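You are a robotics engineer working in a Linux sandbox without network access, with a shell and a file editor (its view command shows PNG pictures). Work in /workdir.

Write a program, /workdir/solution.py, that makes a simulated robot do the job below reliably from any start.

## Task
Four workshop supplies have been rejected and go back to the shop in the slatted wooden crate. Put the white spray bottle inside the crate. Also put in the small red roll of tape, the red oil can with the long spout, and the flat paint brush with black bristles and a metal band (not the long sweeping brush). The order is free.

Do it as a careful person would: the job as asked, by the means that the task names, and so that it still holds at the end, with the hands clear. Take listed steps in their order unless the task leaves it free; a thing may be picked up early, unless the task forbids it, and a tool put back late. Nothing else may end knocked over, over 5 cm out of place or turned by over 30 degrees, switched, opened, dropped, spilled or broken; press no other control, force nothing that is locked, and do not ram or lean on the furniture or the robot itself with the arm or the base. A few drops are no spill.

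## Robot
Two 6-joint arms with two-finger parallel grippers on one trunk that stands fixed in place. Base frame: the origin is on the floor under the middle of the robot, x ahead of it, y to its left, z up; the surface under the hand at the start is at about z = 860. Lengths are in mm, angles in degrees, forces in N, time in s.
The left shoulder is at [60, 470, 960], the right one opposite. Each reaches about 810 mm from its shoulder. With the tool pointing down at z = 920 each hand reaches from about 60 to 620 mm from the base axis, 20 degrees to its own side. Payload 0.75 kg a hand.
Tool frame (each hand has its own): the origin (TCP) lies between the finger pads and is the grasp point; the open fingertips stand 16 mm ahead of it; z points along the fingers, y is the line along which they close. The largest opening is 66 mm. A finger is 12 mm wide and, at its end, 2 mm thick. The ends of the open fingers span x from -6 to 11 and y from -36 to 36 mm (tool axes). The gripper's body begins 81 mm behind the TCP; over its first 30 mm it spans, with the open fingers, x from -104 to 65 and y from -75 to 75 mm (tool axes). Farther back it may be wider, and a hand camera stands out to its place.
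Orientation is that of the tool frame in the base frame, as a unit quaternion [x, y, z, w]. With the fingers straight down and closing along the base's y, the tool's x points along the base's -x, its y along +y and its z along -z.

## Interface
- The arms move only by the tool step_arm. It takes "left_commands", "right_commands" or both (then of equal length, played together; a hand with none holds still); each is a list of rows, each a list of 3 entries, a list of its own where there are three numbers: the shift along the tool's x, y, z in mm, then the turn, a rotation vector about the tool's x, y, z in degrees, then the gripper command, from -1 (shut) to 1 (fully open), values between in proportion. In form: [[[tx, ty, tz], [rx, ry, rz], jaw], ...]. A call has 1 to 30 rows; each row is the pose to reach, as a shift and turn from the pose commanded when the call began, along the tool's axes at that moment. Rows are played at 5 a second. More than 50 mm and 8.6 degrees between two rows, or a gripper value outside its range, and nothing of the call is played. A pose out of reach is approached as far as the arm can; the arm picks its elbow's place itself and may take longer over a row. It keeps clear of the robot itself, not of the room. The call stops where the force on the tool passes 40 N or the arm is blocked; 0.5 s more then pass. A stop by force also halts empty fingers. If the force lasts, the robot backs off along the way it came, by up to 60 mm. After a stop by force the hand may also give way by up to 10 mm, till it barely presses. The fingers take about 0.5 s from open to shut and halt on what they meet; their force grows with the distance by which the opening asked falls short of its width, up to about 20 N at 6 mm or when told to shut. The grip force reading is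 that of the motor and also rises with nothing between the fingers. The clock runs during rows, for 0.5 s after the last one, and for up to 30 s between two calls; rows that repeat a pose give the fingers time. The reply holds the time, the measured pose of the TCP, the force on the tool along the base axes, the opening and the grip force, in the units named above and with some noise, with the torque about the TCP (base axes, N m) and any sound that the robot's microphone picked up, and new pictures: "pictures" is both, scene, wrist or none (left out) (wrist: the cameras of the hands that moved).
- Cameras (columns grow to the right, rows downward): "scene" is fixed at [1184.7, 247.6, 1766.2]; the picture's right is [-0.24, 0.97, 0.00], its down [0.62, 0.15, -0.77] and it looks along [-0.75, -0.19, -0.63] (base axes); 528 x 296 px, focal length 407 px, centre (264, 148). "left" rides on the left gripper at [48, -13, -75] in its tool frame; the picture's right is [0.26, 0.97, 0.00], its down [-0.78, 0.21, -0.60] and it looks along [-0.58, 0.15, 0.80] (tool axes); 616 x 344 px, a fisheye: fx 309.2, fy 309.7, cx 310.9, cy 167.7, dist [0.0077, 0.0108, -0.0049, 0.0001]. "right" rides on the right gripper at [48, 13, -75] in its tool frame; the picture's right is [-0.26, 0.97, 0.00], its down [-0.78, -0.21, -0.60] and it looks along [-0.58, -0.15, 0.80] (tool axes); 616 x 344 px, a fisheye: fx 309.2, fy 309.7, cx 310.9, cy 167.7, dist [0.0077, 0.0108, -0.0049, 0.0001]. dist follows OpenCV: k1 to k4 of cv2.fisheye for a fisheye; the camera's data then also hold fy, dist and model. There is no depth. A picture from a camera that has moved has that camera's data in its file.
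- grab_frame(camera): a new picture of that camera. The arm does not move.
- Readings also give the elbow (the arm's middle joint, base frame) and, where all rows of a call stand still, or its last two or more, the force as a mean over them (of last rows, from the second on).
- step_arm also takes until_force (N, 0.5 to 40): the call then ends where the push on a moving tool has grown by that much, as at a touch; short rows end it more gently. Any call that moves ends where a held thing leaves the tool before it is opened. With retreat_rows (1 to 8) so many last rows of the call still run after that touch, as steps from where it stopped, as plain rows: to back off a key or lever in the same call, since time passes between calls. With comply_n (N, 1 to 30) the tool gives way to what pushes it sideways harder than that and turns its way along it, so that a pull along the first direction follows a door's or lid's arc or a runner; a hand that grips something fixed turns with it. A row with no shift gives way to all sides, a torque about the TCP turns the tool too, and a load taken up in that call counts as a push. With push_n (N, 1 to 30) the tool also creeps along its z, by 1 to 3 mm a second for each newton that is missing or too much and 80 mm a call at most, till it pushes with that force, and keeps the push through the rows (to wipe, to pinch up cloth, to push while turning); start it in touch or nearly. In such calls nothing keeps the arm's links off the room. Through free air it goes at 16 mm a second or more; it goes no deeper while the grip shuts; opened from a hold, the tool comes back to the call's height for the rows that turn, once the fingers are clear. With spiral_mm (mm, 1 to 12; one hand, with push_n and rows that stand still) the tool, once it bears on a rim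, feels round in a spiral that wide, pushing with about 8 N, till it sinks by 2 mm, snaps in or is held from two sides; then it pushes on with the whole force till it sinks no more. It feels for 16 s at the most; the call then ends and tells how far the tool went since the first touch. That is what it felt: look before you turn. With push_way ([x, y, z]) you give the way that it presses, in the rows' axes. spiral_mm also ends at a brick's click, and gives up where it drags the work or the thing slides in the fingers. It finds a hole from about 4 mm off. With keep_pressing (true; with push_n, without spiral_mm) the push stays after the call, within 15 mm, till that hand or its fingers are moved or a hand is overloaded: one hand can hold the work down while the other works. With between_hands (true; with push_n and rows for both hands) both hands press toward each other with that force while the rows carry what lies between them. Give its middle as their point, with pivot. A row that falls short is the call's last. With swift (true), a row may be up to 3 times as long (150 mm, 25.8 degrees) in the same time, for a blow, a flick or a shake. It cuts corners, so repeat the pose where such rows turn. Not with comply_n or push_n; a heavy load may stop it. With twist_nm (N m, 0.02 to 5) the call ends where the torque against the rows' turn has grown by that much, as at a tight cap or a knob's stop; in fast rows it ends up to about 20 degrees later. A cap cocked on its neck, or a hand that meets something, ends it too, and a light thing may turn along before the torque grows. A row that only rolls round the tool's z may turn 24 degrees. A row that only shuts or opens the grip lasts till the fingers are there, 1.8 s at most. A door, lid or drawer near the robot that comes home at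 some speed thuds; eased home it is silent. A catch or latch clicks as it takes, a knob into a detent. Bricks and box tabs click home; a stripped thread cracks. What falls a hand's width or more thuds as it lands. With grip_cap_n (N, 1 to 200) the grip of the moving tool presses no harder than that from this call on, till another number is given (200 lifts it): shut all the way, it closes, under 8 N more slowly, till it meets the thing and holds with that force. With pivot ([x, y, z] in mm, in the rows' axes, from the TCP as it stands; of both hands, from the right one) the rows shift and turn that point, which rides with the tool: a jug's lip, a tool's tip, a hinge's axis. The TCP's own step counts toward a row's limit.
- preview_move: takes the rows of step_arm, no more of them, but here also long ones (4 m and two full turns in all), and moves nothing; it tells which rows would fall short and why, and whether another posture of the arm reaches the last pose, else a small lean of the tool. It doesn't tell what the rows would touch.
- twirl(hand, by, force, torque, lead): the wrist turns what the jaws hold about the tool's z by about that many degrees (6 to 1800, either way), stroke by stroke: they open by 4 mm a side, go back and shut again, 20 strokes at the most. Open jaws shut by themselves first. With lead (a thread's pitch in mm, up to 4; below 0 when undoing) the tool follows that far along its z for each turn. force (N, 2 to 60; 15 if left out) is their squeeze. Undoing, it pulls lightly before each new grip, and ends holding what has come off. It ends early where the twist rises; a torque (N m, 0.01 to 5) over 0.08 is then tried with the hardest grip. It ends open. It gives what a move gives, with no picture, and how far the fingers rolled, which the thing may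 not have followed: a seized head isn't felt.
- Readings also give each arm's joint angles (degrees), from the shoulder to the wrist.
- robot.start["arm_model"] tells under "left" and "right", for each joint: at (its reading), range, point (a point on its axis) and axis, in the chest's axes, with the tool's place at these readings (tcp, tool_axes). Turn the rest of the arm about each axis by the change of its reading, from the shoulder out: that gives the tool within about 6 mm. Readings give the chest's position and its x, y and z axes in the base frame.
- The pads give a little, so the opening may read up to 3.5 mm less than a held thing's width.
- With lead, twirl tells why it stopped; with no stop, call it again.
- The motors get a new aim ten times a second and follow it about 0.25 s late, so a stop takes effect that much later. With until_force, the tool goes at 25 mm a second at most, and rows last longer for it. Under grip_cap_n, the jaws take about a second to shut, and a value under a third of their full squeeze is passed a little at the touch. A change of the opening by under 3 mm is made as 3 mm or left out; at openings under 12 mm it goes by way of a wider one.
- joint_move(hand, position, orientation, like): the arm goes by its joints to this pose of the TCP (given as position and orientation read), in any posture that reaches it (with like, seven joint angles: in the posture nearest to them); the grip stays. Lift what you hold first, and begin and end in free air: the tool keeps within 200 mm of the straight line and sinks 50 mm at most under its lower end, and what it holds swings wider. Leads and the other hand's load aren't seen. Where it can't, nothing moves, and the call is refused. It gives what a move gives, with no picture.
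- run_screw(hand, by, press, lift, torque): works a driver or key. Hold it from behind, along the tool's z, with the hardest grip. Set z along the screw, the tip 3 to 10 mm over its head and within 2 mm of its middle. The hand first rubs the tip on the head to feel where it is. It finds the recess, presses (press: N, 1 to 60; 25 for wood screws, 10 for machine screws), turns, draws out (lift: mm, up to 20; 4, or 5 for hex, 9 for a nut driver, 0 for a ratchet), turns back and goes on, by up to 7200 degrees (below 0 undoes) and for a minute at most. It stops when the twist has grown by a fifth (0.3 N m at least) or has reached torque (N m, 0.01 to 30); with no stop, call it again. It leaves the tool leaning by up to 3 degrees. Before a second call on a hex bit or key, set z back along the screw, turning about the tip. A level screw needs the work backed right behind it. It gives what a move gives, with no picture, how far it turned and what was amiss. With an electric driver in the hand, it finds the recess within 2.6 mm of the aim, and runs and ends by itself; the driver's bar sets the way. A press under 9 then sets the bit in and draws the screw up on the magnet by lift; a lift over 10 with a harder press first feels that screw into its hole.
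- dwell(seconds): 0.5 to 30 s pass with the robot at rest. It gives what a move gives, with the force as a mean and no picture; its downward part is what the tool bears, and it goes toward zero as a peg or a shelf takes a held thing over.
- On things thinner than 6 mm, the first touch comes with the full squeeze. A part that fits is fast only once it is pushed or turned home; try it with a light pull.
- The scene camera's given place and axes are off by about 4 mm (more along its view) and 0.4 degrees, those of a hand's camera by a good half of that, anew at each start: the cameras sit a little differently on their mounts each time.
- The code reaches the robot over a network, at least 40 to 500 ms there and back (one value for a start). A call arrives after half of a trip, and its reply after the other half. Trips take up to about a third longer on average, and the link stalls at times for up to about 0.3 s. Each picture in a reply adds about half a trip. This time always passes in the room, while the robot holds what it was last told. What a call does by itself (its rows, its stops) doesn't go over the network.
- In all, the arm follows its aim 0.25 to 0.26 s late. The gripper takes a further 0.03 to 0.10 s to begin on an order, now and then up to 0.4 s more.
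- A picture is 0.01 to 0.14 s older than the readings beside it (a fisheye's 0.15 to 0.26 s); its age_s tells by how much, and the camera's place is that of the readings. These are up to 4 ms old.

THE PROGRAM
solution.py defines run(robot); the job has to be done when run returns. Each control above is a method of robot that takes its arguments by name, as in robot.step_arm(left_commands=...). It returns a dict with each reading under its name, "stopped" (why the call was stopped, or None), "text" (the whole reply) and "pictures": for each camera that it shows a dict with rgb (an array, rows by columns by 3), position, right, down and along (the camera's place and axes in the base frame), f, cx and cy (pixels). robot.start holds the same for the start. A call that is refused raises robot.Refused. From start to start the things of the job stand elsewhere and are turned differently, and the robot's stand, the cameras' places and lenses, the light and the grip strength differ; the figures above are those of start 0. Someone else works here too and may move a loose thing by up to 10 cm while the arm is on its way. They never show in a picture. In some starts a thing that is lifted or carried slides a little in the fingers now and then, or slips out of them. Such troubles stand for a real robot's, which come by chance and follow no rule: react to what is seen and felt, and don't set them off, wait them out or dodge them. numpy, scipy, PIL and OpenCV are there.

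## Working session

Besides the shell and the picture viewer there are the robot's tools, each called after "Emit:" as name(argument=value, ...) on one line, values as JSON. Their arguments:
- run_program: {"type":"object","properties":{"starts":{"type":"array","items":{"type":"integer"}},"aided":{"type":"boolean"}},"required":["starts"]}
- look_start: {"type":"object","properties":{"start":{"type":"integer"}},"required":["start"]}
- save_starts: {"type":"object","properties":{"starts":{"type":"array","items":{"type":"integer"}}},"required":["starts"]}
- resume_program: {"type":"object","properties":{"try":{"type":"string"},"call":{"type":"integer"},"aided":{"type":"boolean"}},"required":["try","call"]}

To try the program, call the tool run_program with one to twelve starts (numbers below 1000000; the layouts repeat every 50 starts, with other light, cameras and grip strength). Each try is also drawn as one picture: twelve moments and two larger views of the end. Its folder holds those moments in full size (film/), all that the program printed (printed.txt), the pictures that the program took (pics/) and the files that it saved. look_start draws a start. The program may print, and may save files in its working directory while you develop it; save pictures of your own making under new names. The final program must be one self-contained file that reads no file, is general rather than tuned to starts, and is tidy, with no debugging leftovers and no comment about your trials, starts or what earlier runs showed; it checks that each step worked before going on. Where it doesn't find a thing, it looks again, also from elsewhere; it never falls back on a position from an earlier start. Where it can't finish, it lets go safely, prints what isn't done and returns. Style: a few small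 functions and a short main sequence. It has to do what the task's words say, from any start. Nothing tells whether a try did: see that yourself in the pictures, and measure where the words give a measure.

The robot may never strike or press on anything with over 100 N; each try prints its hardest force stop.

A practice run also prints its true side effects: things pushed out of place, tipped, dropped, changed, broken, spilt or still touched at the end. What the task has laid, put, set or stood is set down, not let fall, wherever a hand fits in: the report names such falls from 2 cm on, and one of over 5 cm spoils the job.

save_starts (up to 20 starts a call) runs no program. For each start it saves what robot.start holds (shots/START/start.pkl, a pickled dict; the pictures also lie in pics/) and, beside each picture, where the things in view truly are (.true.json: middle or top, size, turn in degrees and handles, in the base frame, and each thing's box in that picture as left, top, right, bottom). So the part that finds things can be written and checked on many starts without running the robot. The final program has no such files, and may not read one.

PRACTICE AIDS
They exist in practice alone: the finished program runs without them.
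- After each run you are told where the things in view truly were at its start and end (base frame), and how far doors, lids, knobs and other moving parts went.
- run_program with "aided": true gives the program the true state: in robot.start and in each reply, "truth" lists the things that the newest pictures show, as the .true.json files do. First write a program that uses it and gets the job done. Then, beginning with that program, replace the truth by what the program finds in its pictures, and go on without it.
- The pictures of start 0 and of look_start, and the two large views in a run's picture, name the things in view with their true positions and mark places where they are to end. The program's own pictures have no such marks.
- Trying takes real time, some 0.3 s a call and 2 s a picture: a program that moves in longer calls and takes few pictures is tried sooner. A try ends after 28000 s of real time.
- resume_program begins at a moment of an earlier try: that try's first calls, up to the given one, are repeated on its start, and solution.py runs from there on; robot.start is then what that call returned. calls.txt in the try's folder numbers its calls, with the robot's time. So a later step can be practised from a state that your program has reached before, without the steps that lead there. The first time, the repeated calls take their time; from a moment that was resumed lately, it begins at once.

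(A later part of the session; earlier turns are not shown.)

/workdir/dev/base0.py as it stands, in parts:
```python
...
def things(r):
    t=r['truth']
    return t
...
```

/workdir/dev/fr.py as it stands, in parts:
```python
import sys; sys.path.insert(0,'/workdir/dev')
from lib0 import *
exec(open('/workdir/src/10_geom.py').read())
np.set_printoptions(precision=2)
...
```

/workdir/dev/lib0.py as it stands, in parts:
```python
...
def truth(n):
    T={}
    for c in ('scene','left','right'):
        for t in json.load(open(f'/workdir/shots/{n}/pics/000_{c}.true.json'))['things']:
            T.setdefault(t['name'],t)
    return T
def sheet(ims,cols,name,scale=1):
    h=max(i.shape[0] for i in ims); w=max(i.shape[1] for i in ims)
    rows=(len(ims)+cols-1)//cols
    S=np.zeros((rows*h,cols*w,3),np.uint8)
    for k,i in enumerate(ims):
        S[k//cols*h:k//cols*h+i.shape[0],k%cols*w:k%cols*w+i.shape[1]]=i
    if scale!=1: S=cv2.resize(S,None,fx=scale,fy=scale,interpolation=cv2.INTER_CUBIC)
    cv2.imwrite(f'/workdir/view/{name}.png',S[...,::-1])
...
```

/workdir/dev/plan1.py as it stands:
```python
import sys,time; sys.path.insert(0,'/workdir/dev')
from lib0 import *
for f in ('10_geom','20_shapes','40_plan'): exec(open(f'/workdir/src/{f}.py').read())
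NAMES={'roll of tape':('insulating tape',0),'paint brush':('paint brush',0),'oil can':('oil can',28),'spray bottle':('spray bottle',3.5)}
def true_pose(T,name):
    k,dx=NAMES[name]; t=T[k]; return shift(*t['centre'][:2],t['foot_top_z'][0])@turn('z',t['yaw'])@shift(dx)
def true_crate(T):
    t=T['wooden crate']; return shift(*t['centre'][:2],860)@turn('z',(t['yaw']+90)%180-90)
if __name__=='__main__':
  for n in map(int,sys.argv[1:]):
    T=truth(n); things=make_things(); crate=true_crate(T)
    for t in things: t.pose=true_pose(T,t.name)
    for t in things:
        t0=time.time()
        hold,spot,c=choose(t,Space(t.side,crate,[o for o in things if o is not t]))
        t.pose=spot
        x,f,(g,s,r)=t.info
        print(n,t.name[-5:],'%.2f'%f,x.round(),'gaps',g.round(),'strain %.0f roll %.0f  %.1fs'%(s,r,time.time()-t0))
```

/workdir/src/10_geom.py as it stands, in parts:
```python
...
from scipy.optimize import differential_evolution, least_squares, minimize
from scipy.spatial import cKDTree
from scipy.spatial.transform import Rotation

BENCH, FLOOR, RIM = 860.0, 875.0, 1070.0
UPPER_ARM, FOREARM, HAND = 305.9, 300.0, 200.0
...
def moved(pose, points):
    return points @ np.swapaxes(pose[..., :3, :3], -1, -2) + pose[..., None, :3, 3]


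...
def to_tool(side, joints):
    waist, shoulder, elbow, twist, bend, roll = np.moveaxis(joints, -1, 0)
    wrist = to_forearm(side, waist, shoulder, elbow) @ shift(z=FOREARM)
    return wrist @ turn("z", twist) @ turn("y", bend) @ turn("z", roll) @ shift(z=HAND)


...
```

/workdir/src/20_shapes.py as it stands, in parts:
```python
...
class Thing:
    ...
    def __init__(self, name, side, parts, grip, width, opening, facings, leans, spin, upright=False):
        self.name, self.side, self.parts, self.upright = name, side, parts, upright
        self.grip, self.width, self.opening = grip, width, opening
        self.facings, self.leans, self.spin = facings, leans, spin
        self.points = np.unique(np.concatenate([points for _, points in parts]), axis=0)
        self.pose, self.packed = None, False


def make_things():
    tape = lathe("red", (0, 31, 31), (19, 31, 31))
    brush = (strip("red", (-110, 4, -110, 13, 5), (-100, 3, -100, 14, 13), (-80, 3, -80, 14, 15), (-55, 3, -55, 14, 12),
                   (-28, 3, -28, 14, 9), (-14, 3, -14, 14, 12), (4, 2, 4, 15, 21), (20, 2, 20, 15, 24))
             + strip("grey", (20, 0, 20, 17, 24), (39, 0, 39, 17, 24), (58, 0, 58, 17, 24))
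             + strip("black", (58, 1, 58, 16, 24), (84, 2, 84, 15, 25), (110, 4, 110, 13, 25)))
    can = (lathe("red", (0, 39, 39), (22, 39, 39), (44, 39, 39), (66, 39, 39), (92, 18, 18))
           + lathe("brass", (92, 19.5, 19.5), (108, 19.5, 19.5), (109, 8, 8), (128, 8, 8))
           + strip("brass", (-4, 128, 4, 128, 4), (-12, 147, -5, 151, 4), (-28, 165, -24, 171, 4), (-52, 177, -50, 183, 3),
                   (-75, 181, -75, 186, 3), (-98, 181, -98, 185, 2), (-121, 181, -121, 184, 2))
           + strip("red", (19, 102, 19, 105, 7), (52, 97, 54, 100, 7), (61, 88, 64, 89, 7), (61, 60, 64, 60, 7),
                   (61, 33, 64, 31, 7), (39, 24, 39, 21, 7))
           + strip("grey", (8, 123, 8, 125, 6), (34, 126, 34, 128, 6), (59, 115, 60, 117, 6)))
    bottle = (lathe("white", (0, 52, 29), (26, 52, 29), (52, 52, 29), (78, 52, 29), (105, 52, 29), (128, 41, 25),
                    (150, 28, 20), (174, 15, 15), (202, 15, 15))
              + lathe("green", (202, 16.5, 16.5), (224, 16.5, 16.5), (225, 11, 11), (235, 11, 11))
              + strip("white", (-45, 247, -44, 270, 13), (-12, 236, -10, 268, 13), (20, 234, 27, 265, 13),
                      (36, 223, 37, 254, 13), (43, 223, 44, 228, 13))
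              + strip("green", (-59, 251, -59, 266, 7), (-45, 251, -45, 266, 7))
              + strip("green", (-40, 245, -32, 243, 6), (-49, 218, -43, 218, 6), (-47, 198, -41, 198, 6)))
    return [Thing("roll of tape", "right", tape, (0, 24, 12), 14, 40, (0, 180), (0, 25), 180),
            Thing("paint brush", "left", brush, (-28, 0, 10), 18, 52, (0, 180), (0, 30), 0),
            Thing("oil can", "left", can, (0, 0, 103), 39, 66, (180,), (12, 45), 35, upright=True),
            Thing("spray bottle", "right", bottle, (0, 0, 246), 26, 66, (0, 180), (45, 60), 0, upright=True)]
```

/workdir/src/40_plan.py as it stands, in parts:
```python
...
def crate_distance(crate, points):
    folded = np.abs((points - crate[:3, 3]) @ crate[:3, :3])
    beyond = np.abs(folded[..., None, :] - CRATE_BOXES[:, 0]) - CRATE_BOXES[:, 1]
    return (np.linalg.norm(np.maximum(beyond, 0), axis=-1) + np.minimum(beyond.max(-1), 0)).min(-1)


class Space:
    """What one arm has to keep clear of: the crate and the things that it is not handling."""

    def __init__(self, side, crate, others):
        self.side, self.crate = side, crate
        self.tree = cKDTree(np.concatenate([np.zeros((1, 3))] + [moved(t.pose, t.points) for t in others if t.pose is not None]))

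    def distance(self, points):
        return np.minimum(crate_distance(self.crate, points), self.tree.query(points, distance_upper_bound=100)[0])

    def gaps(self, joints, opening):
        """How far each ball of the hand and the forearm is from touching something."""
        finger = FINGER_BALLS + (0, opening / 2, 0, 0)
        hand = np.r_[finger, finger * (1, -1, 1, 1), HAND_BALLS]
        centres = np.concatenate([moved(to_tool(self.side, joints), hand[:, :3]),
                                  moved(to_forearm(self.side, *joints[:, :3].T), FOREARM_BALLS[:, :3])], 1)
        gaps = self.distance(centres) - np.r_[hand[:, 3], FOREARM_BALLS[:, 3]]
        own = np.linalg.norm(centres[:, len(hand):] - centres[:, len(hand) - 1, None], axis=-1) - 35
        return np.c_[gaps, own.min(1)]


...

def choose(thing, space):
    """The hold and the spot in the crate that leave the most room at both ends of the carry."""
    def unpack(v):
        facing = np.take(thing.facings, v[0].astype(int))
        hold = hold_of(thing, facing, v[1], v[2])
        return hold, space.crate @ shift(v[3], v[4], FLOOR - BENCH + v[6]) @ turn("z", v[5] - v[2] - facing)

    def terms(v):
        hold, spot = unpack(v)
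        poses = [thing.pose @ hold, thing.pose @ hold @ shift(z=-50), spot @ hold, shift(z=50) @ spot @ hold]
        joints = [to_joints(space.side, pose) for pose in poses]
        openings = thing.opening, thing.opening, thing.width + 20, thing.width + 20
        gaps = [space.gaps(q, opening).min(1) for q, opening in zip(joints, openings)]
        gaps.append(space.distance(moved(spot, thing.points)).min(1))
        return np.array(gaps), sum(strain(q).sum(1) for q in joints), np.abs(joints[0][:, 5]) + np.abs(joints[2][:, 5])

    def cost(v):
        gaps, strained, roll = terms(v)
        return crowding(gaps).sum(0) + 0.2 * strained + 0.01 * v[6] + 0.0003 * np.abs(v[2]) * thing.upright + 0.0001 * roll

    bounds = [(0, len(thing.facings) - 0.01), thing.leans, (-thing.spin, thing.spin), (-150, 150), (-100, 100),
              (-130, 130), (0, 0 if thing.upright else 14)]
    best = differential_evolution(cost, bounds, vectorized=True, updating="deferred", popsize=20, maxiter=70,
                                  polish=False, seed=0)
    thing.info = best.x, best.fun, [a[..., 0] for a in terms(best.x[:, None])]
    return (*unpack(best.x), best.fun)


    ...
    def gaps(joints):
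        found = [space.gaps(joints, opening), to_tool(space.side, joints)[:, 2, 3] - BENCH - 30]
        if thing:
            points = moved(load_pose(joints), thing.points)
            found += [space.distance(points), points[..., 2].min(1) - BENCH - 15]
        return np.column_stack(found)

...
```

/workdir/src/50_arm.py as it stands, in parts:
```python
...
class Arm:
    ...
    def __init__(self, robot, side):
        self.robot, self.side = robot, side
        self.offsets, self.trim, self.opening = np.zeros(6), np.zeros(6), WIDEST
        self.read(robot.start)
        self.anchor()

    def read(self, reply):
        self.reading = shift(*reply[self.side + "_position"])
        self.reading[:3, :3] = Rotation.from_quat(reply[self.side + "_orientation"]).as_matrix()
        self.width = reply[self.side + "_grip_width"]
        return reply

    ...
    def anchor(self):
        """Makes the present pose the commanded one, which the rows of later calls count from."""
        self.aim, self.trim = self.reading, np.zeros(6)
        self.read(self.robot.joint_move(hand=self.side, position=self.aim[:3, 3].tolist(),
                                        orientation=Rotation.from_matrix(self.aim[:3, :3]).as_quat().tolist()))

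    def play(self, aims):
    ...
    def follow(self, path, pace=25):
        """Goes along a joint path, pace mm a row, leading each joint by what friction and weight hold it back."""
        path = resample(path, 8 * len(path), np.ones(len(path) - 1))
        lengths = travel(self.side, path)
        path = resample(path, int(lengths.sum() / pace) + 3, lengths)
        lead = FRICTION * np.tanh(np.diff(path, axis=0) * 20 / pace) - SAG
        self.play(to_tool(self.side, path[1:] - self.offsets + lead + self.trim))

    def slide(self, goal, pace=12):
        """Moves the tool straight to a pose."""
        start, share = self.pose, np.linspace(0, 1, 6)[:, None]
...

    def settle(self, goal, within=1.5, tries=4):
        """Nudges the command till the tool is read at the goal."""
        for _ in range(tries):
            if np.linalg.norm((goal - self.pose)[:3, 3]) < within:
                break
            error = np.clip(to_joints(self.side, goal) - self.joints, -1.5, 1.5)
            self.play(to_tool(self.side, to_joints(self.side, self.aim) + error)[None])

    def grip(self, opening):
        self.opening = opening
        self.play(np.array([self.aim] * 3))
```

```bash
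cd /workdir; cat runs/005_start0/log.txt | cut -c1-220
```

```text
   #1 joint_move left 0 t 0.8 p [ 300.5  470.4 1157.9] f [-0.9  0.2  5. ] w 65.9 0.2  
   #2 joint_move right 0 t 1.7 p [ 300.6 -469.7 1158.5] f [0.  1.2 4.5] w 65.9 0.1  
roll of tape (array([  0.8,  10.7, -43.9, -61.2, -52.1,  53.3,   1.2]), np.float64(0.2106703908482349), [array([74.2, 83.7, 20.3, 30. , 58.2]), array(0.), array(126.2)])
gap 45.622836523582706
   #3 step_arm right 20 t 7.8 p [ 395.8 -451.9  982.5] f [ 1.  -1.   6.2] w 40.1 0.2  
   #4 step_arm right 3 t 9.3 p [ 409.9 -430.6  936.8] f [ 2.  -0.1  6.2] w 40.1 0.0  
   #5 grab_frame {'camera': 'right'}
   #6 grab_frame {'camera': 'scene'}
pre roll of tape [427.0, -409.0, 869.0] 158.0 0 [860.0, 879.0]
   #7 step_arm right 5 t 11.6 p [ 405.6 -423.1  890.2] f [ 2.6 -2.   5.3] w 40.1 0.0  
   #8 step_arm right 1 t 12.5 p [ 405.3 -422.2  889.3] f [-5.5 -0.6  1.6] w 40.1 0.0  
   #9 step_arm right 1 t 13.4 p [ 405.7 -422.   889.3] f [-2.8 -0.2  0.5] w 40.1 0.0  
   #10 step_arm right 1 t 14.3 p [ 405.3 -421.9  889.6] f [-9.  -1.3 -3. ] w 40.1 0.0  
   #11 step_arm right 1 t 15.3 p [ 406.8 -421.5  890.7] f [-7.3  0.4 -4.8] w 40.1 0.1  
   #12 step_arm right 2 t 16.4 p [ 404.8 -420.3  879.4] f [ 2.2 -1.3  7.5] w 40.1 0.0  
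at [-0.9 -0.1 -0.5]
   #13 step_arm right 3 t 17.9 p [ 405.5 -420.2  878.6] f [-4.8  0.4  4.9] w 13.7 19.9  
   #14 grab_frame {'camera': 'right'}
   #15 grab_frame {'camera': 'scene'}
shut roll of tape [427.0, -413.0, 870.0] 153.0 0 [860.0, 879.0]
   #16 step_arm right 5 t 20.1 p [ 402.1 -421.3  910.8] f [-0.7  0.1 -8.8] w 13.7 19.6  
   #17 grab_frame {'camera': 'right'}
   #18 grab_frame {'camera': 'scene'}
lifted roll of tape [424.0, -415.0, 902.0] 153.0 1 [892.0, 912.0]
gap 16.218165061156924
   #19 step_arm right 20 t 25.8 p [ 340.  -219.5 1190.2] f [-10.5  -9.3 -13. ] w 13.5 19.7  
   #20 step_arm right 1 t 26.8 p [ 343.9 -197.9 1187.2] f [-10.4  -9.9 -12.7] w 13.5 20.0  
   #21 grab_frame {'camera': 'right'}
   #22 grab_frame {'camera': 'scene'}
mid roll of tape [370.0, -202.0, 1179.0] 124.0 4 [1167.0, 1191.0]
   #23 step_arm right 20 t 32.0 p [444.3 -68.7 930.6] f [-1.9 -1.7  2. ] w 13.5 19.9  
   #24 step_arm right 1 t 32.8 p [437.1 -77.9 916.9] f [-1.1 -1.2  2. ] w 13.5 20.4  
   #25 step_arm right 1 t 33.7 p [437.1 -80.4 916. ] f [-2.9 -2.6  0.8] w 13.5 19.9  
   #26 step_arm right 1 t 34.6 p [437.6 -81.3 915.9] f [-2.9 -4.1  0.1] w 13.5 20.5  
   #27 step_arm right 1 t 35.6 p [438.8 -79.6 917.3] f [-4.2 -4.8 -1.5] w 13.5 19.7  
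   #28 grab_frame {'camera': 'right'}
   #29 grab_frame {'camera': 'scene'}
above roll of tape [457.0, -94.0, 911.0] 91.0 5 [898.0, 924.0]
want [[458.8 -92.1 901.2]]
   #30 step_arm right 3 t 37.5 p [438.  -80.7 891.5] f [2.2 2.1 5.1] w 13.5 19.8  
   #31 step_arm right 1 t 38.4 p [438.  -80.5 890.6] f [-13.5 -14.5  -1.6] w 13.5 20.4  
   #32 step_arm right 1 t 39.2 p [438.1 -78.9 894.2] f [-13.6 -15.   -1.5] w 13.5 20.0  
   #33 grab_frame {'camera': 'right'}
   #34 grab_frame {'camera': 'scene'}
down roll of tape [456.0, -93.0, 888.0] 91.0 5 [875.0, 900.0]
   #35 step_arm right 3 t 41.2 p [438.1 -77.6 894.2] f [ 0.3 -0.5  2.3] w 33.4 0.0  
   #36 grab_frame {'camera': 'right'}
   #37 grab_frame {'camera': 'scene'}
open roll of tape [457.0, -93.0, 881.0] 91.0 0 [872.0, 891.0]
   #38 step_arm right 5 t 43.5 p [435.7 -79.2 919.9] f [ 0.5  0.4 -7.9] w 33.4 0.1  
gap 13.691241024223594
   #39 step_arm right 20 t 48.4 p [ 419.  -177.7 1196.8] f [14.1  9.9 11.2] w 33.4 0.1  
   #40 step_arm right 16 t 52.3 p [ 296.9 -469.2 1174.2] f [11.6 -0.1  7.5] w 33.4 0.1  
   #41 grab_frame {'camera': 'right'}
   #42 grab_frame {'camera': 'scene'}
end roll of tape [457.0, -93.0, 881.0] 91.0 0 [872.0, 891.0]
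paint brush (array([  0.7,  15.7,   0. , -62.4,  30.1, -21.7,  13.9]), np.float64(0.845227691327212), [array([41.9, 44.9, 10.5, 15.1, 23.5]), array(0.), array(140.)])
gap 43.65571056604074
   #43 step_arm left 18 t 58.1 p [379.9 376.7 934.5] f [-0.6  1.   4.2] w 52.1 0.0  
   #44 grab_frame {'camera': 'left'}
   #45 grab_frame {'camera': 'scene'}
pre paint brush [395.0, 420.0, 868.0] 71.0 0 [860.0, 877.0]
   #46 step_arm left 5 t 60.3 p [382.6 387.9 888. ] f [ 2.2 -2.2  5.3] w 52.1 0.0  
   #47 step_arm left 1 t 61.2 p [384.2 388.9 887.7] f [ 2.6 -2.   6.5] w 52.1 0.0  
   #48 step_arm left 1 t 62.1 p [383.7 389.1 887.6] f [-3.6  2.9  0.7] w 52.1 0.1  
   #49 step_arm left 1 t 63.0 p [383.  389.  887.6] f [-3.4  0.9  0.3] w 52.1 0.0  
   #50 step_arm left 1 t 63.9 p [382.3 389.4 887.6] f [-8.3  3.7 -2.2] w 52.1 0.0  
   #51 step_arm left 2 t 65.0 p [384.9 390.2 878.9] f [ 0.1 -1.6  9.6] w 51.5 0.1  
   #52 step_arm left 1 t 65.8 p [385.3 390.1 878.6] f [ 2.2 -4.6 17.7] w 50.5 0.1  
   #53 step_arm left 1 t 66.7 p [385.3 390.2 878.6] f [-7.2 -4.3 15.1] w 50.7 0.1  
   #54 step_arm left 1 t 67.6 p [385.2 390.3 878.6] f [-4.4 -5.9 16.2] w 50.7 0.0  
at [ 0.  -1.2  0.9]
   #55 step_arm left 3 t 69.5 p [388.2 390.7 878.4] f [-5.7 -3.   9.5] w 25.5 19.2  
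   #56 grab_frame {'camera': 'left'}
   #57 grab_frame {'camera': 'scene'}
shut paint brush [395.0, 421.0, 868.0] 71.0 1 [859.0, 878.0]
   #58 step_arm left 5 t 71.7 p [384.8 392.2 911.4] f [ 0.   0.3 -9.6] w 25.5 19.7  
   #59 grab_frame {'camera': 'left'}
   #60 grab_frame {'camera': 'scene'}
lifted paint brush [392.0, 422.0, 901.0] 71.0 2 [891.0, 912.0]
gap 14.655948609509949
   #61 step_arm left 20 t 77.6 p [ 420.3  203.5 1163.2] f [-14.8  13.9 -14.9] w 25.5 20.1  
   #62 step_arm left 3 t 78.9 p [ 415.1  155.6 1176.6] f [-13.6  14.6 -14.8] w 25.5 20.0  
   #63 grab_frame {'camera': 'left'}
   #64 grab_frame {'camera': 'scene'}
mid paint brush [445.0, 159.0, 1166.0] -4.0 3 [1154.0, 1177.0]
   #65 step_arm left 20 t 84.1 p [455.5 -24.7 967.5] f [-1.5  3.4  2.3] w 25.5 19.8  
   #66 step_arm left 3 t 85.4 p [429.9  -0.5 930. ] f [ 2.2 -1.5  3.8] w 25.5 19.7  
   #67 grab_frame {'camera': 'left'}
   #68 grab_frame {'camera': 'scene'}
above paint brush [457.0, -3.0, 916.0] -22.0 4 [901.0, 931.0]
want [[457.6  -9.9 913.9]]
   #69 step_arm left 3 t 87.2 p [428.9  -0.4 903.9] f [ 3.4 -3.6  5.1] w 25.5 19.6  
   #70 step_arm left 1 t 88.1 p [427.9  -0.1 902.7] f [-14.7  22.9  -3.7] w 25.5 20.0  
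   #71 step_arm left 1 t 89.0 p [428.2  -1.9 902.8] f [  8.4 -10.6   3.6] w 25.5 19.7  
   #72 grab_frame {'camera': 'left'}
   #73 grab_frame {'camera': 'scene'}
down paint brush [457.0, -5.0, 891.0] -22.0 4 [875.0, 906.0]
   #74 step_arm left 3 t 90.8 p [427.8  -2.1 902.4] f [ 2.  -3.8  1.8] w 38.6 0.1  
   #75 grab_frame {'camera': 'left'}
   #76 grab_frame {'camera': 'scene'}
open paint brush [456.0, -5.0, 880.0] -22.0 0 [872.0, 889.0]
   #77 step_arm left 5 t 93.0 p [427.1  -0.8 939.3] f [-12.2  17.9  -6.4] w 38.6 0.1  
gap 13.876242455528484
   #78 step_arm left 20 t 97.9 p [ 475.3  111.6 1166.8] f [ 18.7 -15.5  12.1] w 38.6 0.1  
   #79 step_arm left 18 t 102.2 p [ 296.9  470.2 1173.2] f [11.4 -2.1  8. ] w 38.6 0.1  
   #80 grab_frame {'camera': 'left'}
   #81 grab_frame {'camera': 'scene'}
end paint brush [456.0, -5.0, 880.0] -22.0 0 [872.0, 889.0]
oil can (array([  0.6,  39. , -16.1,  -2.4,   1.8, -43.1,   0. ]), np.float64(0.4006288586633027), [array([86.2, 95.4, 31.7, 40.9, 11. ]), array(0.), array(25.)])
gap 21.751975335642168
   #82 step_arm left 19 t 109.3 p [ 341.3  258.1 1015. ] f [ 0.8 -0.2  5.2] w 65.9 0.0  
   #83 grab_frame {'camera': 'left'}
   #84 grab_frame {'camera': 'scene'}
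pre oil can [397.0, 215.0, 953.0] 153.0 0 [860.0, 1046.0]
   #85 step_arm left 5 t 111.5 p [361.1 238.6 975.2] f [-4.9  3.8  1.8] w 65.9 0.1  
   #86 step_arm left 1 t 112.6 p [361.4 236.3 976.1] f [-8.7  5.9 -0.8] w 65.9 0.1  
   #87 step_arm left 1 t 113.5 p [363.2 235.8 977.7] f [-9.   6.5 -2.4] w 65.9 0.0  
   #88 step_arm left 2 t 114.6 p [368.  231.9 967.6] f [-1.5  2.7  4.9] w 65.9 0.0  
   #89 step_arm left 1 t 115.5 p [367.8 230.5 967.3] f [-8.4  2.9 -1.5] w 65.9 0.0  
   #90 step_arm left 1 t 116.3 p [367.4 231.9 966.4] f [-7.9  3.7 -4.5] w 65.9 0.1  
   #91 step_arm left 1 t 117.2 p [368.8 231.2 969. ] f [-6.9  4.3 -5.5] w 65.9 0.1  
at [ 0.4  0.1 -0.2]
   #92 step_arm left 3 t 118.7 p [371.1 229.9 973.7] f [-5.5  3.8  0.2] w 40.5 19.6  
   #93 grab_frame {'camera': 'left'}
   #94 grab_frame {'camera': 'scene'}
shut oil can [401.0, 217.0, 953.0] 154.0 1 [858.0, 1048.0]
   #95 step_arm left 5 t 120.9 p [ 369.7  231.4 1000.9] f [  1.7  -1.8 -14.3] w 39.5 17.9  
   #96 grab_frame {'camera': 'left'}
   #97 grab_frame {'camera': 'scene'}
lifted oil can [400.0, 219.0, 980.0] 154.0 2 [885.0, 1076.0]
gap 9.471796271990307
   #98 step_arm left 18 t 126.6 p [ 394.8   91.  1263.4] f [-14.   15.8 -24.7] w 39.5 16.9  
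   #99 grab_frame {'camera': 'left'}
   #100 grab_frame {'camera': 'scene'}
mid oil can [424.0, 76.0, 1243.0] 145.0 2 [1148.0, 1338.0]
   #101 step_arm left 17 t 131.3 p [ 515.9  -36.3 1002.3] f [  8.5 -10.6   7.6] w 39.5 17.3  
   #102 step_arm left 1 t 132.2 p [ 515.9  -35.5 1002.4] f [ 10.1 -13.2   5.4] w 39.5 17.1  
   #103 step_arm left 1 t 133.0 p [ 516.3  -35.8 1011.5] f [-11.6  11.9  -7. ] w 39.5 17.4  
   #104 grab_frame {'camera': 'left'}
   #105 grab_frame {'camera': 'scene'}
above oil can [549.0, -46.0, 990.0] 153.0 2 [896.0, 1085.0]
want [[517.6 -38.2 900. ]]
   #106 step_arm left 3 t 135.0 p [ 518.1  -37.9 1000.7] f [ 17.7 -20.7  15.8] w 39.5 17.1  
   #107 step_arm left 1 t 135.9 p [ 518.   -37.1 1000.5] f [ 11.1 -11.4  14.8] w 39.5 17.1  
   #108 step_arm left 1 t 136.8 p [ 516.2  -34.6 1000.4] f [-11.   13.3   9.2] w 39.5 17.5  
   #109 grab_frame {'camera': 'left'}
   #110 grab_frame {'camera': 'scene'}
down oil can [549.0, -45.0, 977.0] 153.0 4 [877.0, 1077.0]
   #111 step_arm left 3 t 138.9 p [515.6 -33.2 982.3] f [ 0.5 -0.3  9.9] w 60.2 2.9  
   #112 grab_frame {'camera': 'left'}
   #113 grab_frame {'camera': 'scene'}
open oil can [559.0, -54.0, 972.0] 147.0 9 [865.0, 1079.0]
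   #114 step_arm left 5 t 141.1 p [514.4 -32.4 996.6] f [ 12.3 -14.    6.1] w 58.5 0.2 stopped in row 3 (left hand): the held thing left the tool; the commanded pose is now the measured one 
   #115 joint_move left 0 t 142.0 p [514.2 -32.2 988.7] f [-6.7  7.4 -0.7] w 58.5 0.2  
```

View /workdir/runs/005_start0/film.png

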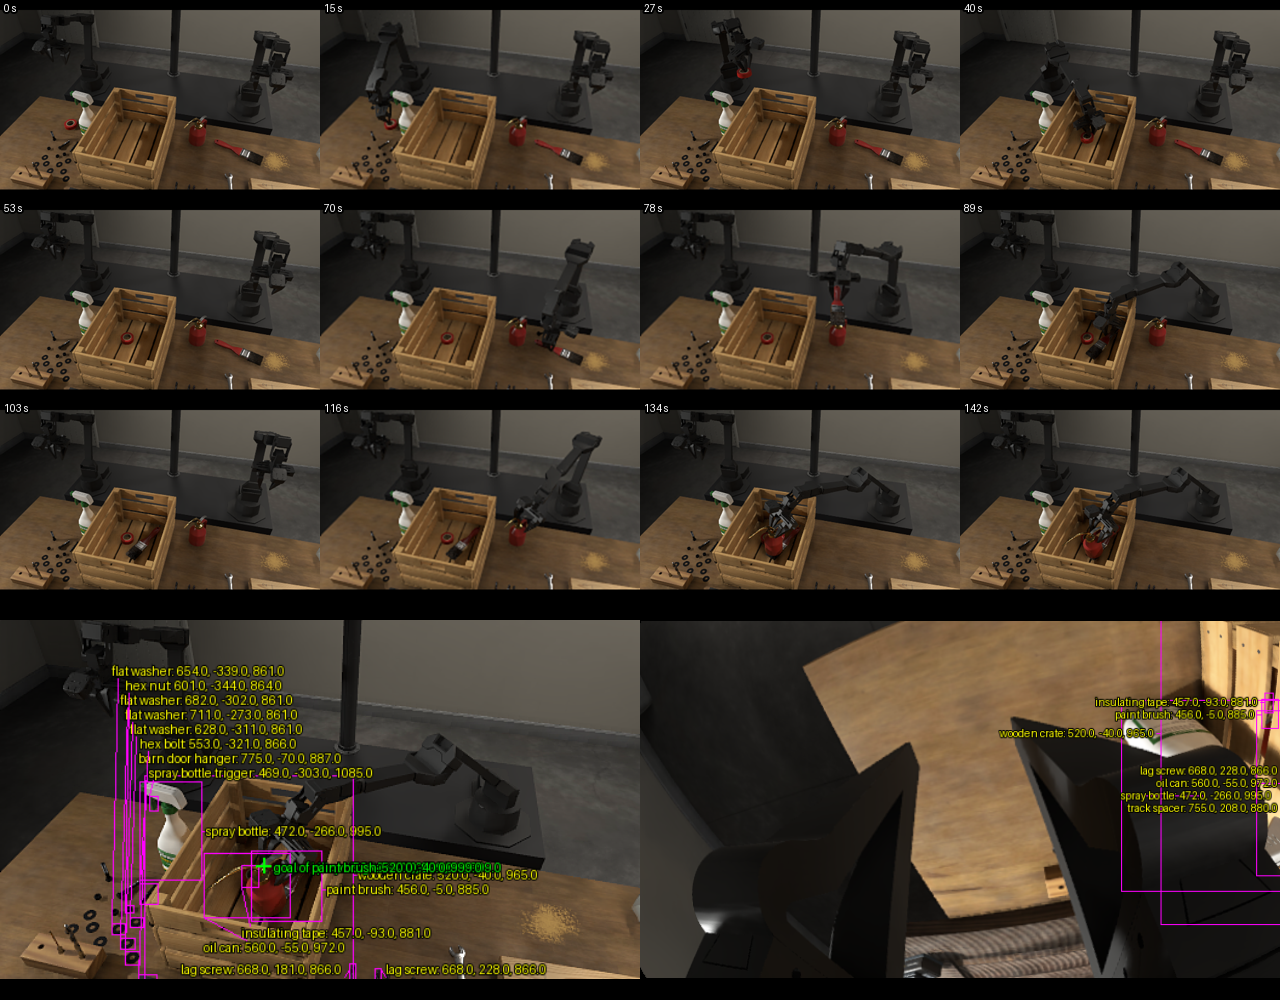

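```bash
cd /workdir; ls runs/005_start0/pics | grep png | tr '\n' ' '; cat > dev/sh.py <<'E'
import sys; sys.path.insert(0,'/workdir/dev')
from lib0 import *
import glob
d=sys.argv[1]; cols=int(sys.argv[2]); sc=float(sys.argv[3]); ims=[]
for a in sys.argv[4:]:
    for f in sorted(glob.glob(f'/workdir/runs/{d}/pics/{a}*.png')):
        im=cv2.imread(f)[...,::-1].copy(); cv2.putText(im,f.split('/')[-1][:-4],(4,14),0,.5,(255,255,0),1); ims.append(im)
sheet(ims,cols,'a',sc)
E
python3 dev/sh.py 005_start0 3 1 005 014 033 044 056 072 083 093 109
```

```text
000_left.png 000_right.png 000_scene.png 006_right.png 007_scene.png 016_right.png 017_scene.png 019_right.png 020_scene.png 024_right.png 025_scene.png 032_right.png 033_scene.png 037_right.png 038_scene.png 040_right.png 041_scene.png 046_right.png 047_scene.png 050_left.png 051_scene.png 064_left.png 065_scene.png 067_left.png 068_scene.png 072_left.png 073_scene.png 077_left.png 078_scene.png 082_left.png 083_scene.png 085_left.png 086_scene.png 091_left.png 092_scene.png 095_left.png 096_scene.png 106_left.png 107_scene.png 109_left.png 110_scene.png 112_left.png 113_scene.png 117_left.png 118_scene.png 122_left.png 123_scene.png 125_left.png 126_scene.png 
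```

View /workdir/view/a.png

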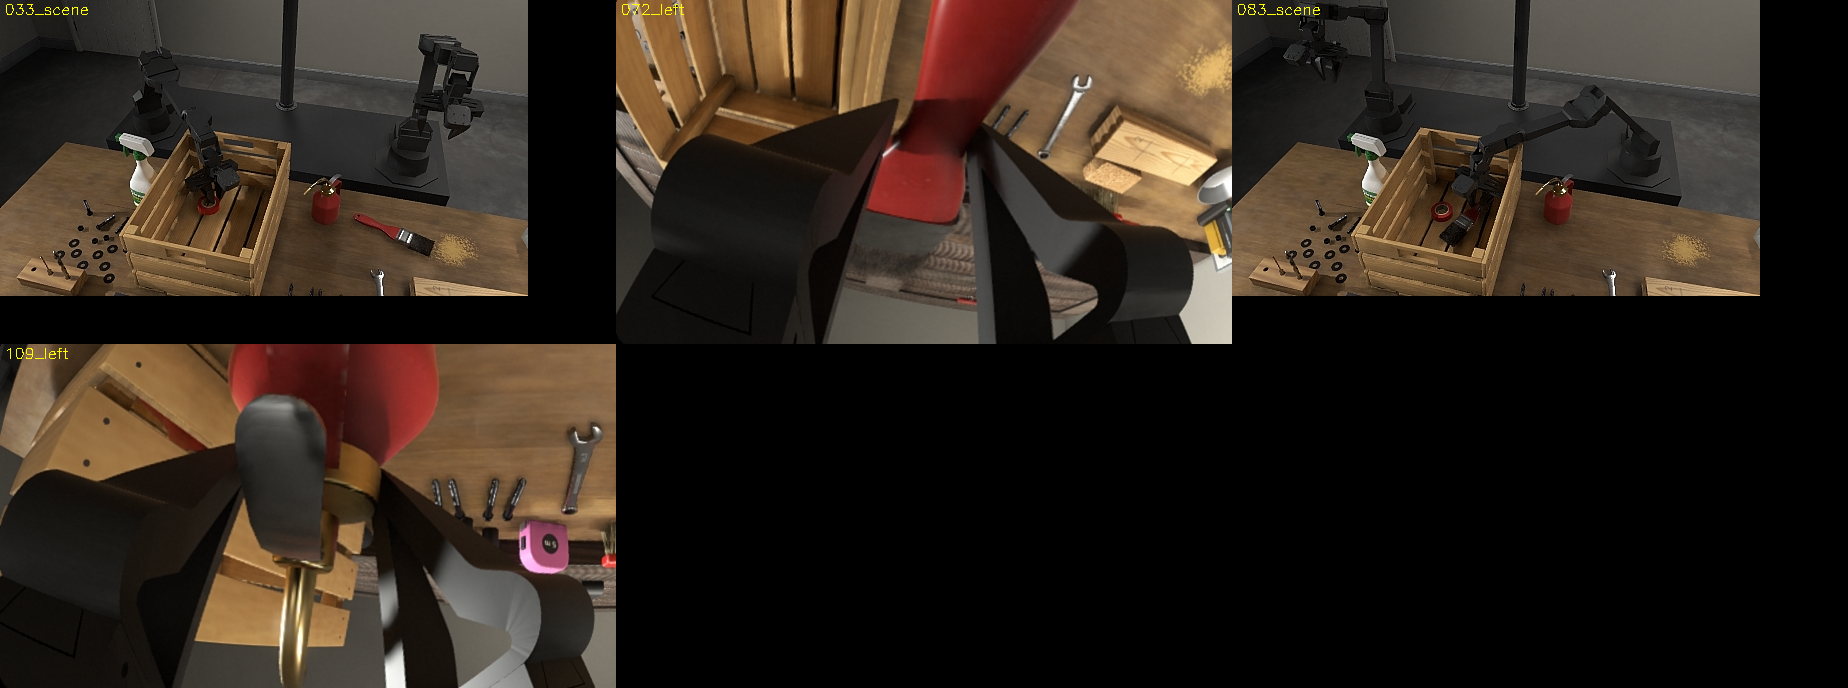

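```bash
cd /workdir; python3 dev/sh.py 005_start0 3 1 006 016 037 050 064 082 095 106 122
```

```text
(no output)
```

View /workdir/view/a.png

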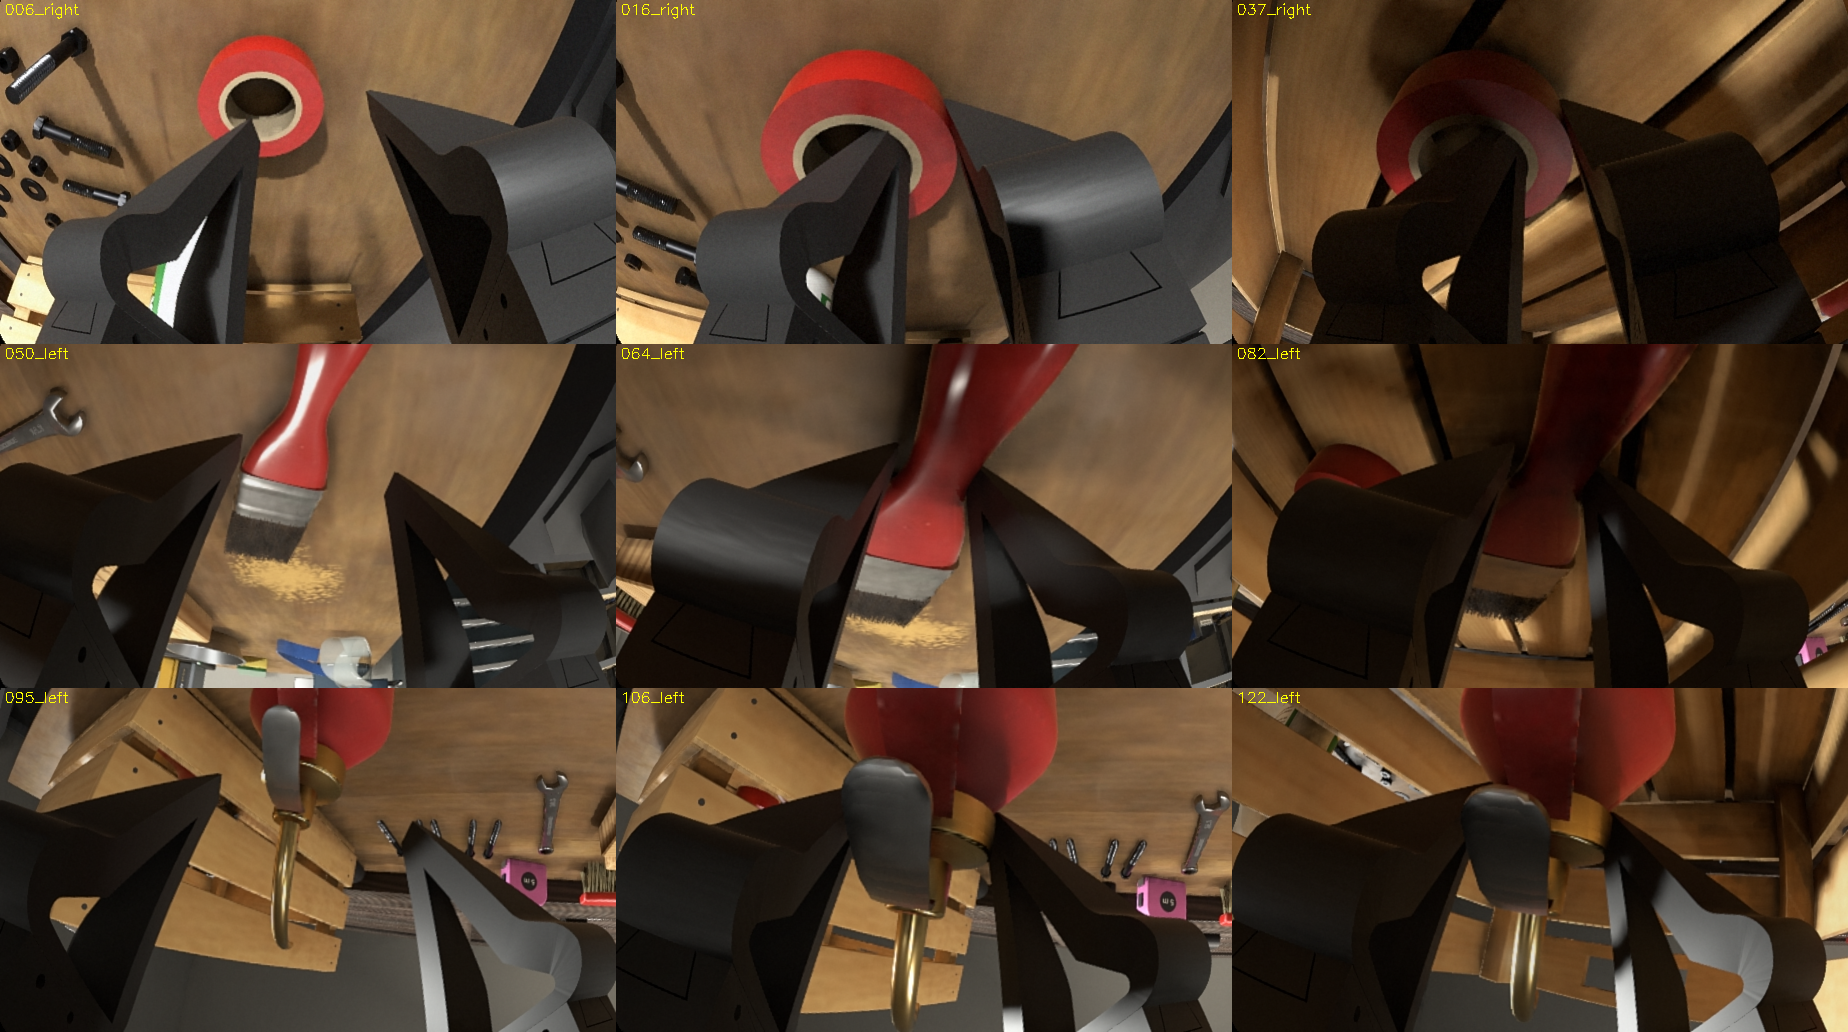

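```bash
cd /workdir; python3 - <<'E'
s=open('src/10_geom.py').read()
s=s.replace("860.0, 875.0, 1070.0","860.0, 872.0, 1070.0").replace("from scipy.spatial import cKDTree","from scipy.spatial import Delaunay, cKDTree")
open('src/10_geom.py','w').write(s)
s=open('src/20_shapes.py').read()
s=s.replace('''        self.pose, self.packed = None, False
''','''        grid = np.mgrid[-124:124:8, -40:41:8, 2:270:8].reshape(3, -1).T
        self.solid = np.r_[self.points, grid[np.any([Delaunay(points).find_simplex(grid) >= 0 for _, points in parts], 0)]]
        self.pose, self.packed = None, False
''')
s=s.replace("(-28, 0, 10), 18, 52","(-34, 0, 12), 22, 48")
open('src/20_shapes.py','w').write(s)
s=open('src/40_plan.py').read()
old=s[s.index("class Space:"):s.index("    def gaps(self")]
new='''def cloud(points):
    return cKDTree(np.concatenate([np.zeros((1, 3)), *points]))


class Space:
    """What one arm has to keep clear of: the crate and the things that it is not handling."""

    def __init__(self, side, crate, others):
        self.side, self.crate = side, crate
        self.tree = cloud(moved(other.pose, other.solid) for other in others if other.pose is not None)

    def distance(self, points):
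        apart = self.tree.query(points, distance_upper_bound=70)[0]
        return np.minimum(crate_distance(self.crate, points), np.minimum(apart, 3 * (apart - 12)))

'''
s=s.replace(old,new)
s=s.replace("def choose(thing, space):","def choose(thing, space, wanted=()):")
s=s.replace('''        return np.array(gaps), sum(strain''','''        gaps.append(12 + 2 * np.maximum(kept.query(moved(spot, thing.points), distance_upper_bound=40)[0].min(1) - 12, 0))
        return np.array(gaps), sum(strain''')
s=s.replace('''    bounds = [(0, len''','''    kept = cloud(wanted)
    bounds = [(0, len''')
open('src/40_plan.py','w').write(s)
s=open('src/50_arm.py').read()
old=s[s.index("    def settle("):s.index("    def grip(")]
s=s.replace(old,'')
s=s.replace('''        self.play(to_tool(self.side, path[1:] - self.offsets + lead + self.trim))
''','''        self.play(to_tool(self.side, path[1:] - self.offsets + lead + self.trim))
        self.miss = (self.pose - to_tool(self.side, path[-1]))[:3, 3]
        self.trim = np.clip(self.trim + 0.7 * (path[-1] - self.joints), -2, 2)
''')
s=s.replace('''                self.anchor()
                raise''','''                self.aim = self.reading
                raise''')
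open('src/50_arm.py','w').write(s)
E
cat > dev/plan3.py <<'E'
from plan1 import *
for n in map(int,sys.argv[1:]):
    T=truth(n); things=make_things(); crate=true_crate(T); t0=time.time()
    for t in things: t.pose=true_pose(T,t.name)
    want={}
    for t in things[2:]: want[t]=moved(choose(t,Space(t.side,crate,[]),want.values())[1],t.solid)
    out=[]
    for t in things:
        want.pop(t,None)
        hold,spot,c=choose(t,Space(t.side,crate,[o for o in things if o is not t]),want.values())
        t.pose=spot
        x,f,(g,s,r)=t.info
        out.append('%s %3.0f %3.0f %3.0f s%.0f d%2.0f'%(t.name[-3:],g[:2].min(),g[2:4].min(),g[4],s,x[6]))
    print('%2d'%n,crate[:2,3],' | '.join(out),'%.0fs'%(time.time()-t0),flush=True)
E
cd dev; export OMP_NUM_THREADS=1; (python3 plan3.py $(seq 0 19) > /tmp/p1 & python3 plan3.py $(seq 20 39) > /tmp/p2; wait); cat /tmp/p1 /tmp/p2
```

```text
 0 [520. -40.] ape  89  20  62 s0 d 5 | ush  42  11  22 s0 d14 | can  32  15   5 s0 d 0 | tle  70  50  42 s0 d 0 12s
 1 [470. -90.] ape  95  21  43 s0 d 0 | ush  96  10  34 s0 d14 | can  69  17  13 s0 d 0 | tle  51  84  48 s0 d 0 13s
 2 [470. -40.] ape  95  25  48 s0 d 0 | ush  85  18  34 s0 d14 | can  65  31  33 s0 d 0 | tle  92  51  23 s0 d 0 10s
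 3 [470.  60.] ape  95  11  69 s0 d14 | ush  89  18  44 s0 d13 | can  57  35  23 s0 d 0 | tle  55  51  26 s0 d 0 10s
 4 [470. -90.] ape  95  24  48 s0 d 0 | ush  82   9  31 s0 d14 | can  60  18  18 s0 d 0 | tle  70  65  41 s0 d 0 12s
 5 [520.  10.] ape  87  18  62 s0 d13 | ush  73  15  32 s0 d14 | can  23  19  17 s0 d 0 | tle  87  47  21 s0 d 0 9s
 6 [520. -40.] ape  96  19  64 s0 d 5 | ush  65  10  27 s0 d14 | can  91  -8  17 s0 d 0 | tle  52  48  40 s0 d 0 11s
 7 [470. -90.] ape  95  35  80 s0 d 0 | ush  51   8  28 s0 d14 | can  79  10  17 s0 d 0 | tle  82  72  55 s0 d 0 11s
 8 [394. -89.] ape  95  38  45 s0 d 0 | ush  23  17  30 s0 d14 | can  61  26  25 s0 d 0 | tle  78  62  43 s0 d 0 12s
 9 [434. -21.] ape  96  20  51 s0 d 0 | ush  85  14  30 s0 d14 | can  63  50  48 s0 d 0 | tle  60  46  19 s0 d 0 14s
10 [470. -40.] ape  95  25  45 s0 d 0 | ush  94   9  17 s0 d14 | can  45  32  31 s0 d 0 | tle  88  48  23 s0 d 0 10s
11 [449. -26.] ape  44  18  54 s0 d 7 | ush  92  16  24 s0 d14 | can  50  36  29 s0 d 0 | tle  89  56  25 s0 d 0 10s
12 [513.  34.] ape  95  15  57 s0 d14 | ush  83  18  43 s0 d 6 | can  30  15   8 s0 d 0 | tle  86  47  48 s0 d 0 12s
13 [520.  10.] ape  96  18  59 s0 d14 | ush  87  18  34 s0 d14 | can   2  -9   0 s0 d 0 | tle  95  58  39 s0 d 0 12s
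14 [470. -40.] ape  85  25  56 s0 d 0 | ush  95  18  32 s0 d14 | can  43  27  31 s0 d 0 | tle  78  47  21 s0 d 0 12s
15 [470.  60.] ape  96  14  57 s0 d14 | ush  79  19  41 s0 d13 | can  51  53  19 s0 d 0 | tle  75  39  25 s0 d 0 9s
16 [410.  -7.] ape  96  22  72 s0 d 0 | ush  85  20  34 s0 d13 | can  39  43  37 s0 d 0 | tle  85  60  28 s0 d 0 11s
17 [520. -90.] ape  95  24  66 s0 d 0 | ush  74  -4  22 s0 d14 | can  29 -10  18 s0 d 0 | tle  47  53  32 s0 d 0 12s
18 [462. -65.] ape  95  30  76 s0 d 0 | ush  84  14  22 s0 d14 | can  51  26  21 s0 d 0 | tle  62  75  60 s0 d 0 10s
19 [470. -40.] ape  95  24  66 s0 d 0 | ush  92  15  32 s0 d14 | can  21  17   7 s0 d 0 | tle  46  63  46 s0 d 0 13s
20 [351.  29.] ape  94  26  57 s0 d 0 | ush  95  19  34 s0 d 3 | can  59  63  30 s0 d 0 | tle  78  65  40 s0 d 0 10s
21 [470.  60.] ape  96  13  54 s0 d13 | ush  86  22  46 s0 d 0 | can  21  39  23 s0 d 0 | tle  59  52  28 s0 d 0 9s
22 [520. -40.] ape  55  20  53 s0 d 2 | ush  83  11  27 s0 d14 | can   1  -9   3 s6 d 0 | tle  79  49  38 s0 d 0 11s
23 [470.  60.] ape  96  16  59 s0 d14 | ush  92  22  45 s0 d 0 | can  21  29  18 s0 d 0 | tle  86  51  28 s0 d 0 10s
24 [384. -12.] ape  96  28  65 s0 d 0 | ush  90  21  39 s0 d 9 | can  44  45  41 s0 d 0 | tle  66  58  29 s0 d 0 11s
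25 [520. -90.] ape  86  23  71 s0 d 0 | ush  95  -1   5 s0 d14 | can  14 -13 -24 s57 d 0 | tle  83  81  85 s0 d 0 12s
26 [470. -90.] ape  95  34  60 s0 d 0 | ush  87   7  25 s0 d14 | can  25   5  11 s20 d 0 | tle  92  90  61 s0 d 0 11s
27 [470. -40.] ape  95  25  47 s0 d 0 | ush  82  18  34 s0 d13 | can  86  32  31 s0 d 0 | tle  82  53  22 s0 d 0 10s
28 [363.  47.] ape  94  19  50 s0 d 2 | ush  88  23  35 s0 d 0 | can  39  63  30 s0 d 0 | tle  90  60  47 s0 d 0 9s
29 [470. -40.] ape  36  24  54 s0 d 0 | ush  86  18  32 s0 d13 | can  50  25  26 s0 d 0 | tle  78  37  25 s0 d 0 13s
30 [470.  10.] ape  95  19  49 s0 d10 | ush  83  19  41 s0 d 2 | can  38  32  23 s0 d 0 | tle  65  51  27 s0 d 0 10s
31 [461.  -8.] ape  95  20  65 s0 d 2 | ush  84  20  38 s0 d11 | can  38  45  -2 s0 d 0 | tle  59  47  33 s0 d 0 11s
32 [470. -90.] ape  95  22  37 s0 d 0 | ush  87  11  32 s0 d14 | can  29  16  14 s0 d 0 | tle  92  90  56 s0 d 0 14s
33 [455. -71.] ape  96  32  56 s0 d 0 | ush  84  14  30 s0 d14 | can  39  26  26 s0 d 0 | tle  34  56  26 s0 d 0 12s
34 [549. -36.] ape  93  20  60 s0 d12 | ush  95   4  20 s0 d14 | can  21  -9  21 s0 d 0 | tle  83  49  24 s0 d 0 9s
35 [477. -11.] ape  85  21  59 s0 d 3 | ush  95  13  25 s0 d14 | can  61  28  29 s0 d 0 | tle  66  51  28 s0 d 0 10s
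36 [470. -40.] ape  44  23  46 s0 d 1 | ush  48  19  35 s0 d14 | can  87  32  32 s0 d 0 | tle  68  52  22 s0 d 0 13s
37 [518.   2.] ape  96  19  59 s0 d13 | ush  81  17  36 s0 d13 | can  19  10   7 s0 d 0 | tle  48  55  41 s0 d 0 15s
38 [517.  41.] ape  96  14  54 s0 d14 | ush  95  19  43 s0 d10 | can  50  26  29 s0 d 0 | tle  92  47  21 s0 d 0 10s
39 [470. -40.] ape  95  24  42 s0 d 0 | ush  95  18  37 s0 d14 | can  41  32  22 s0 d 0 | tle  86  50  24 s0 d 0 11s
```

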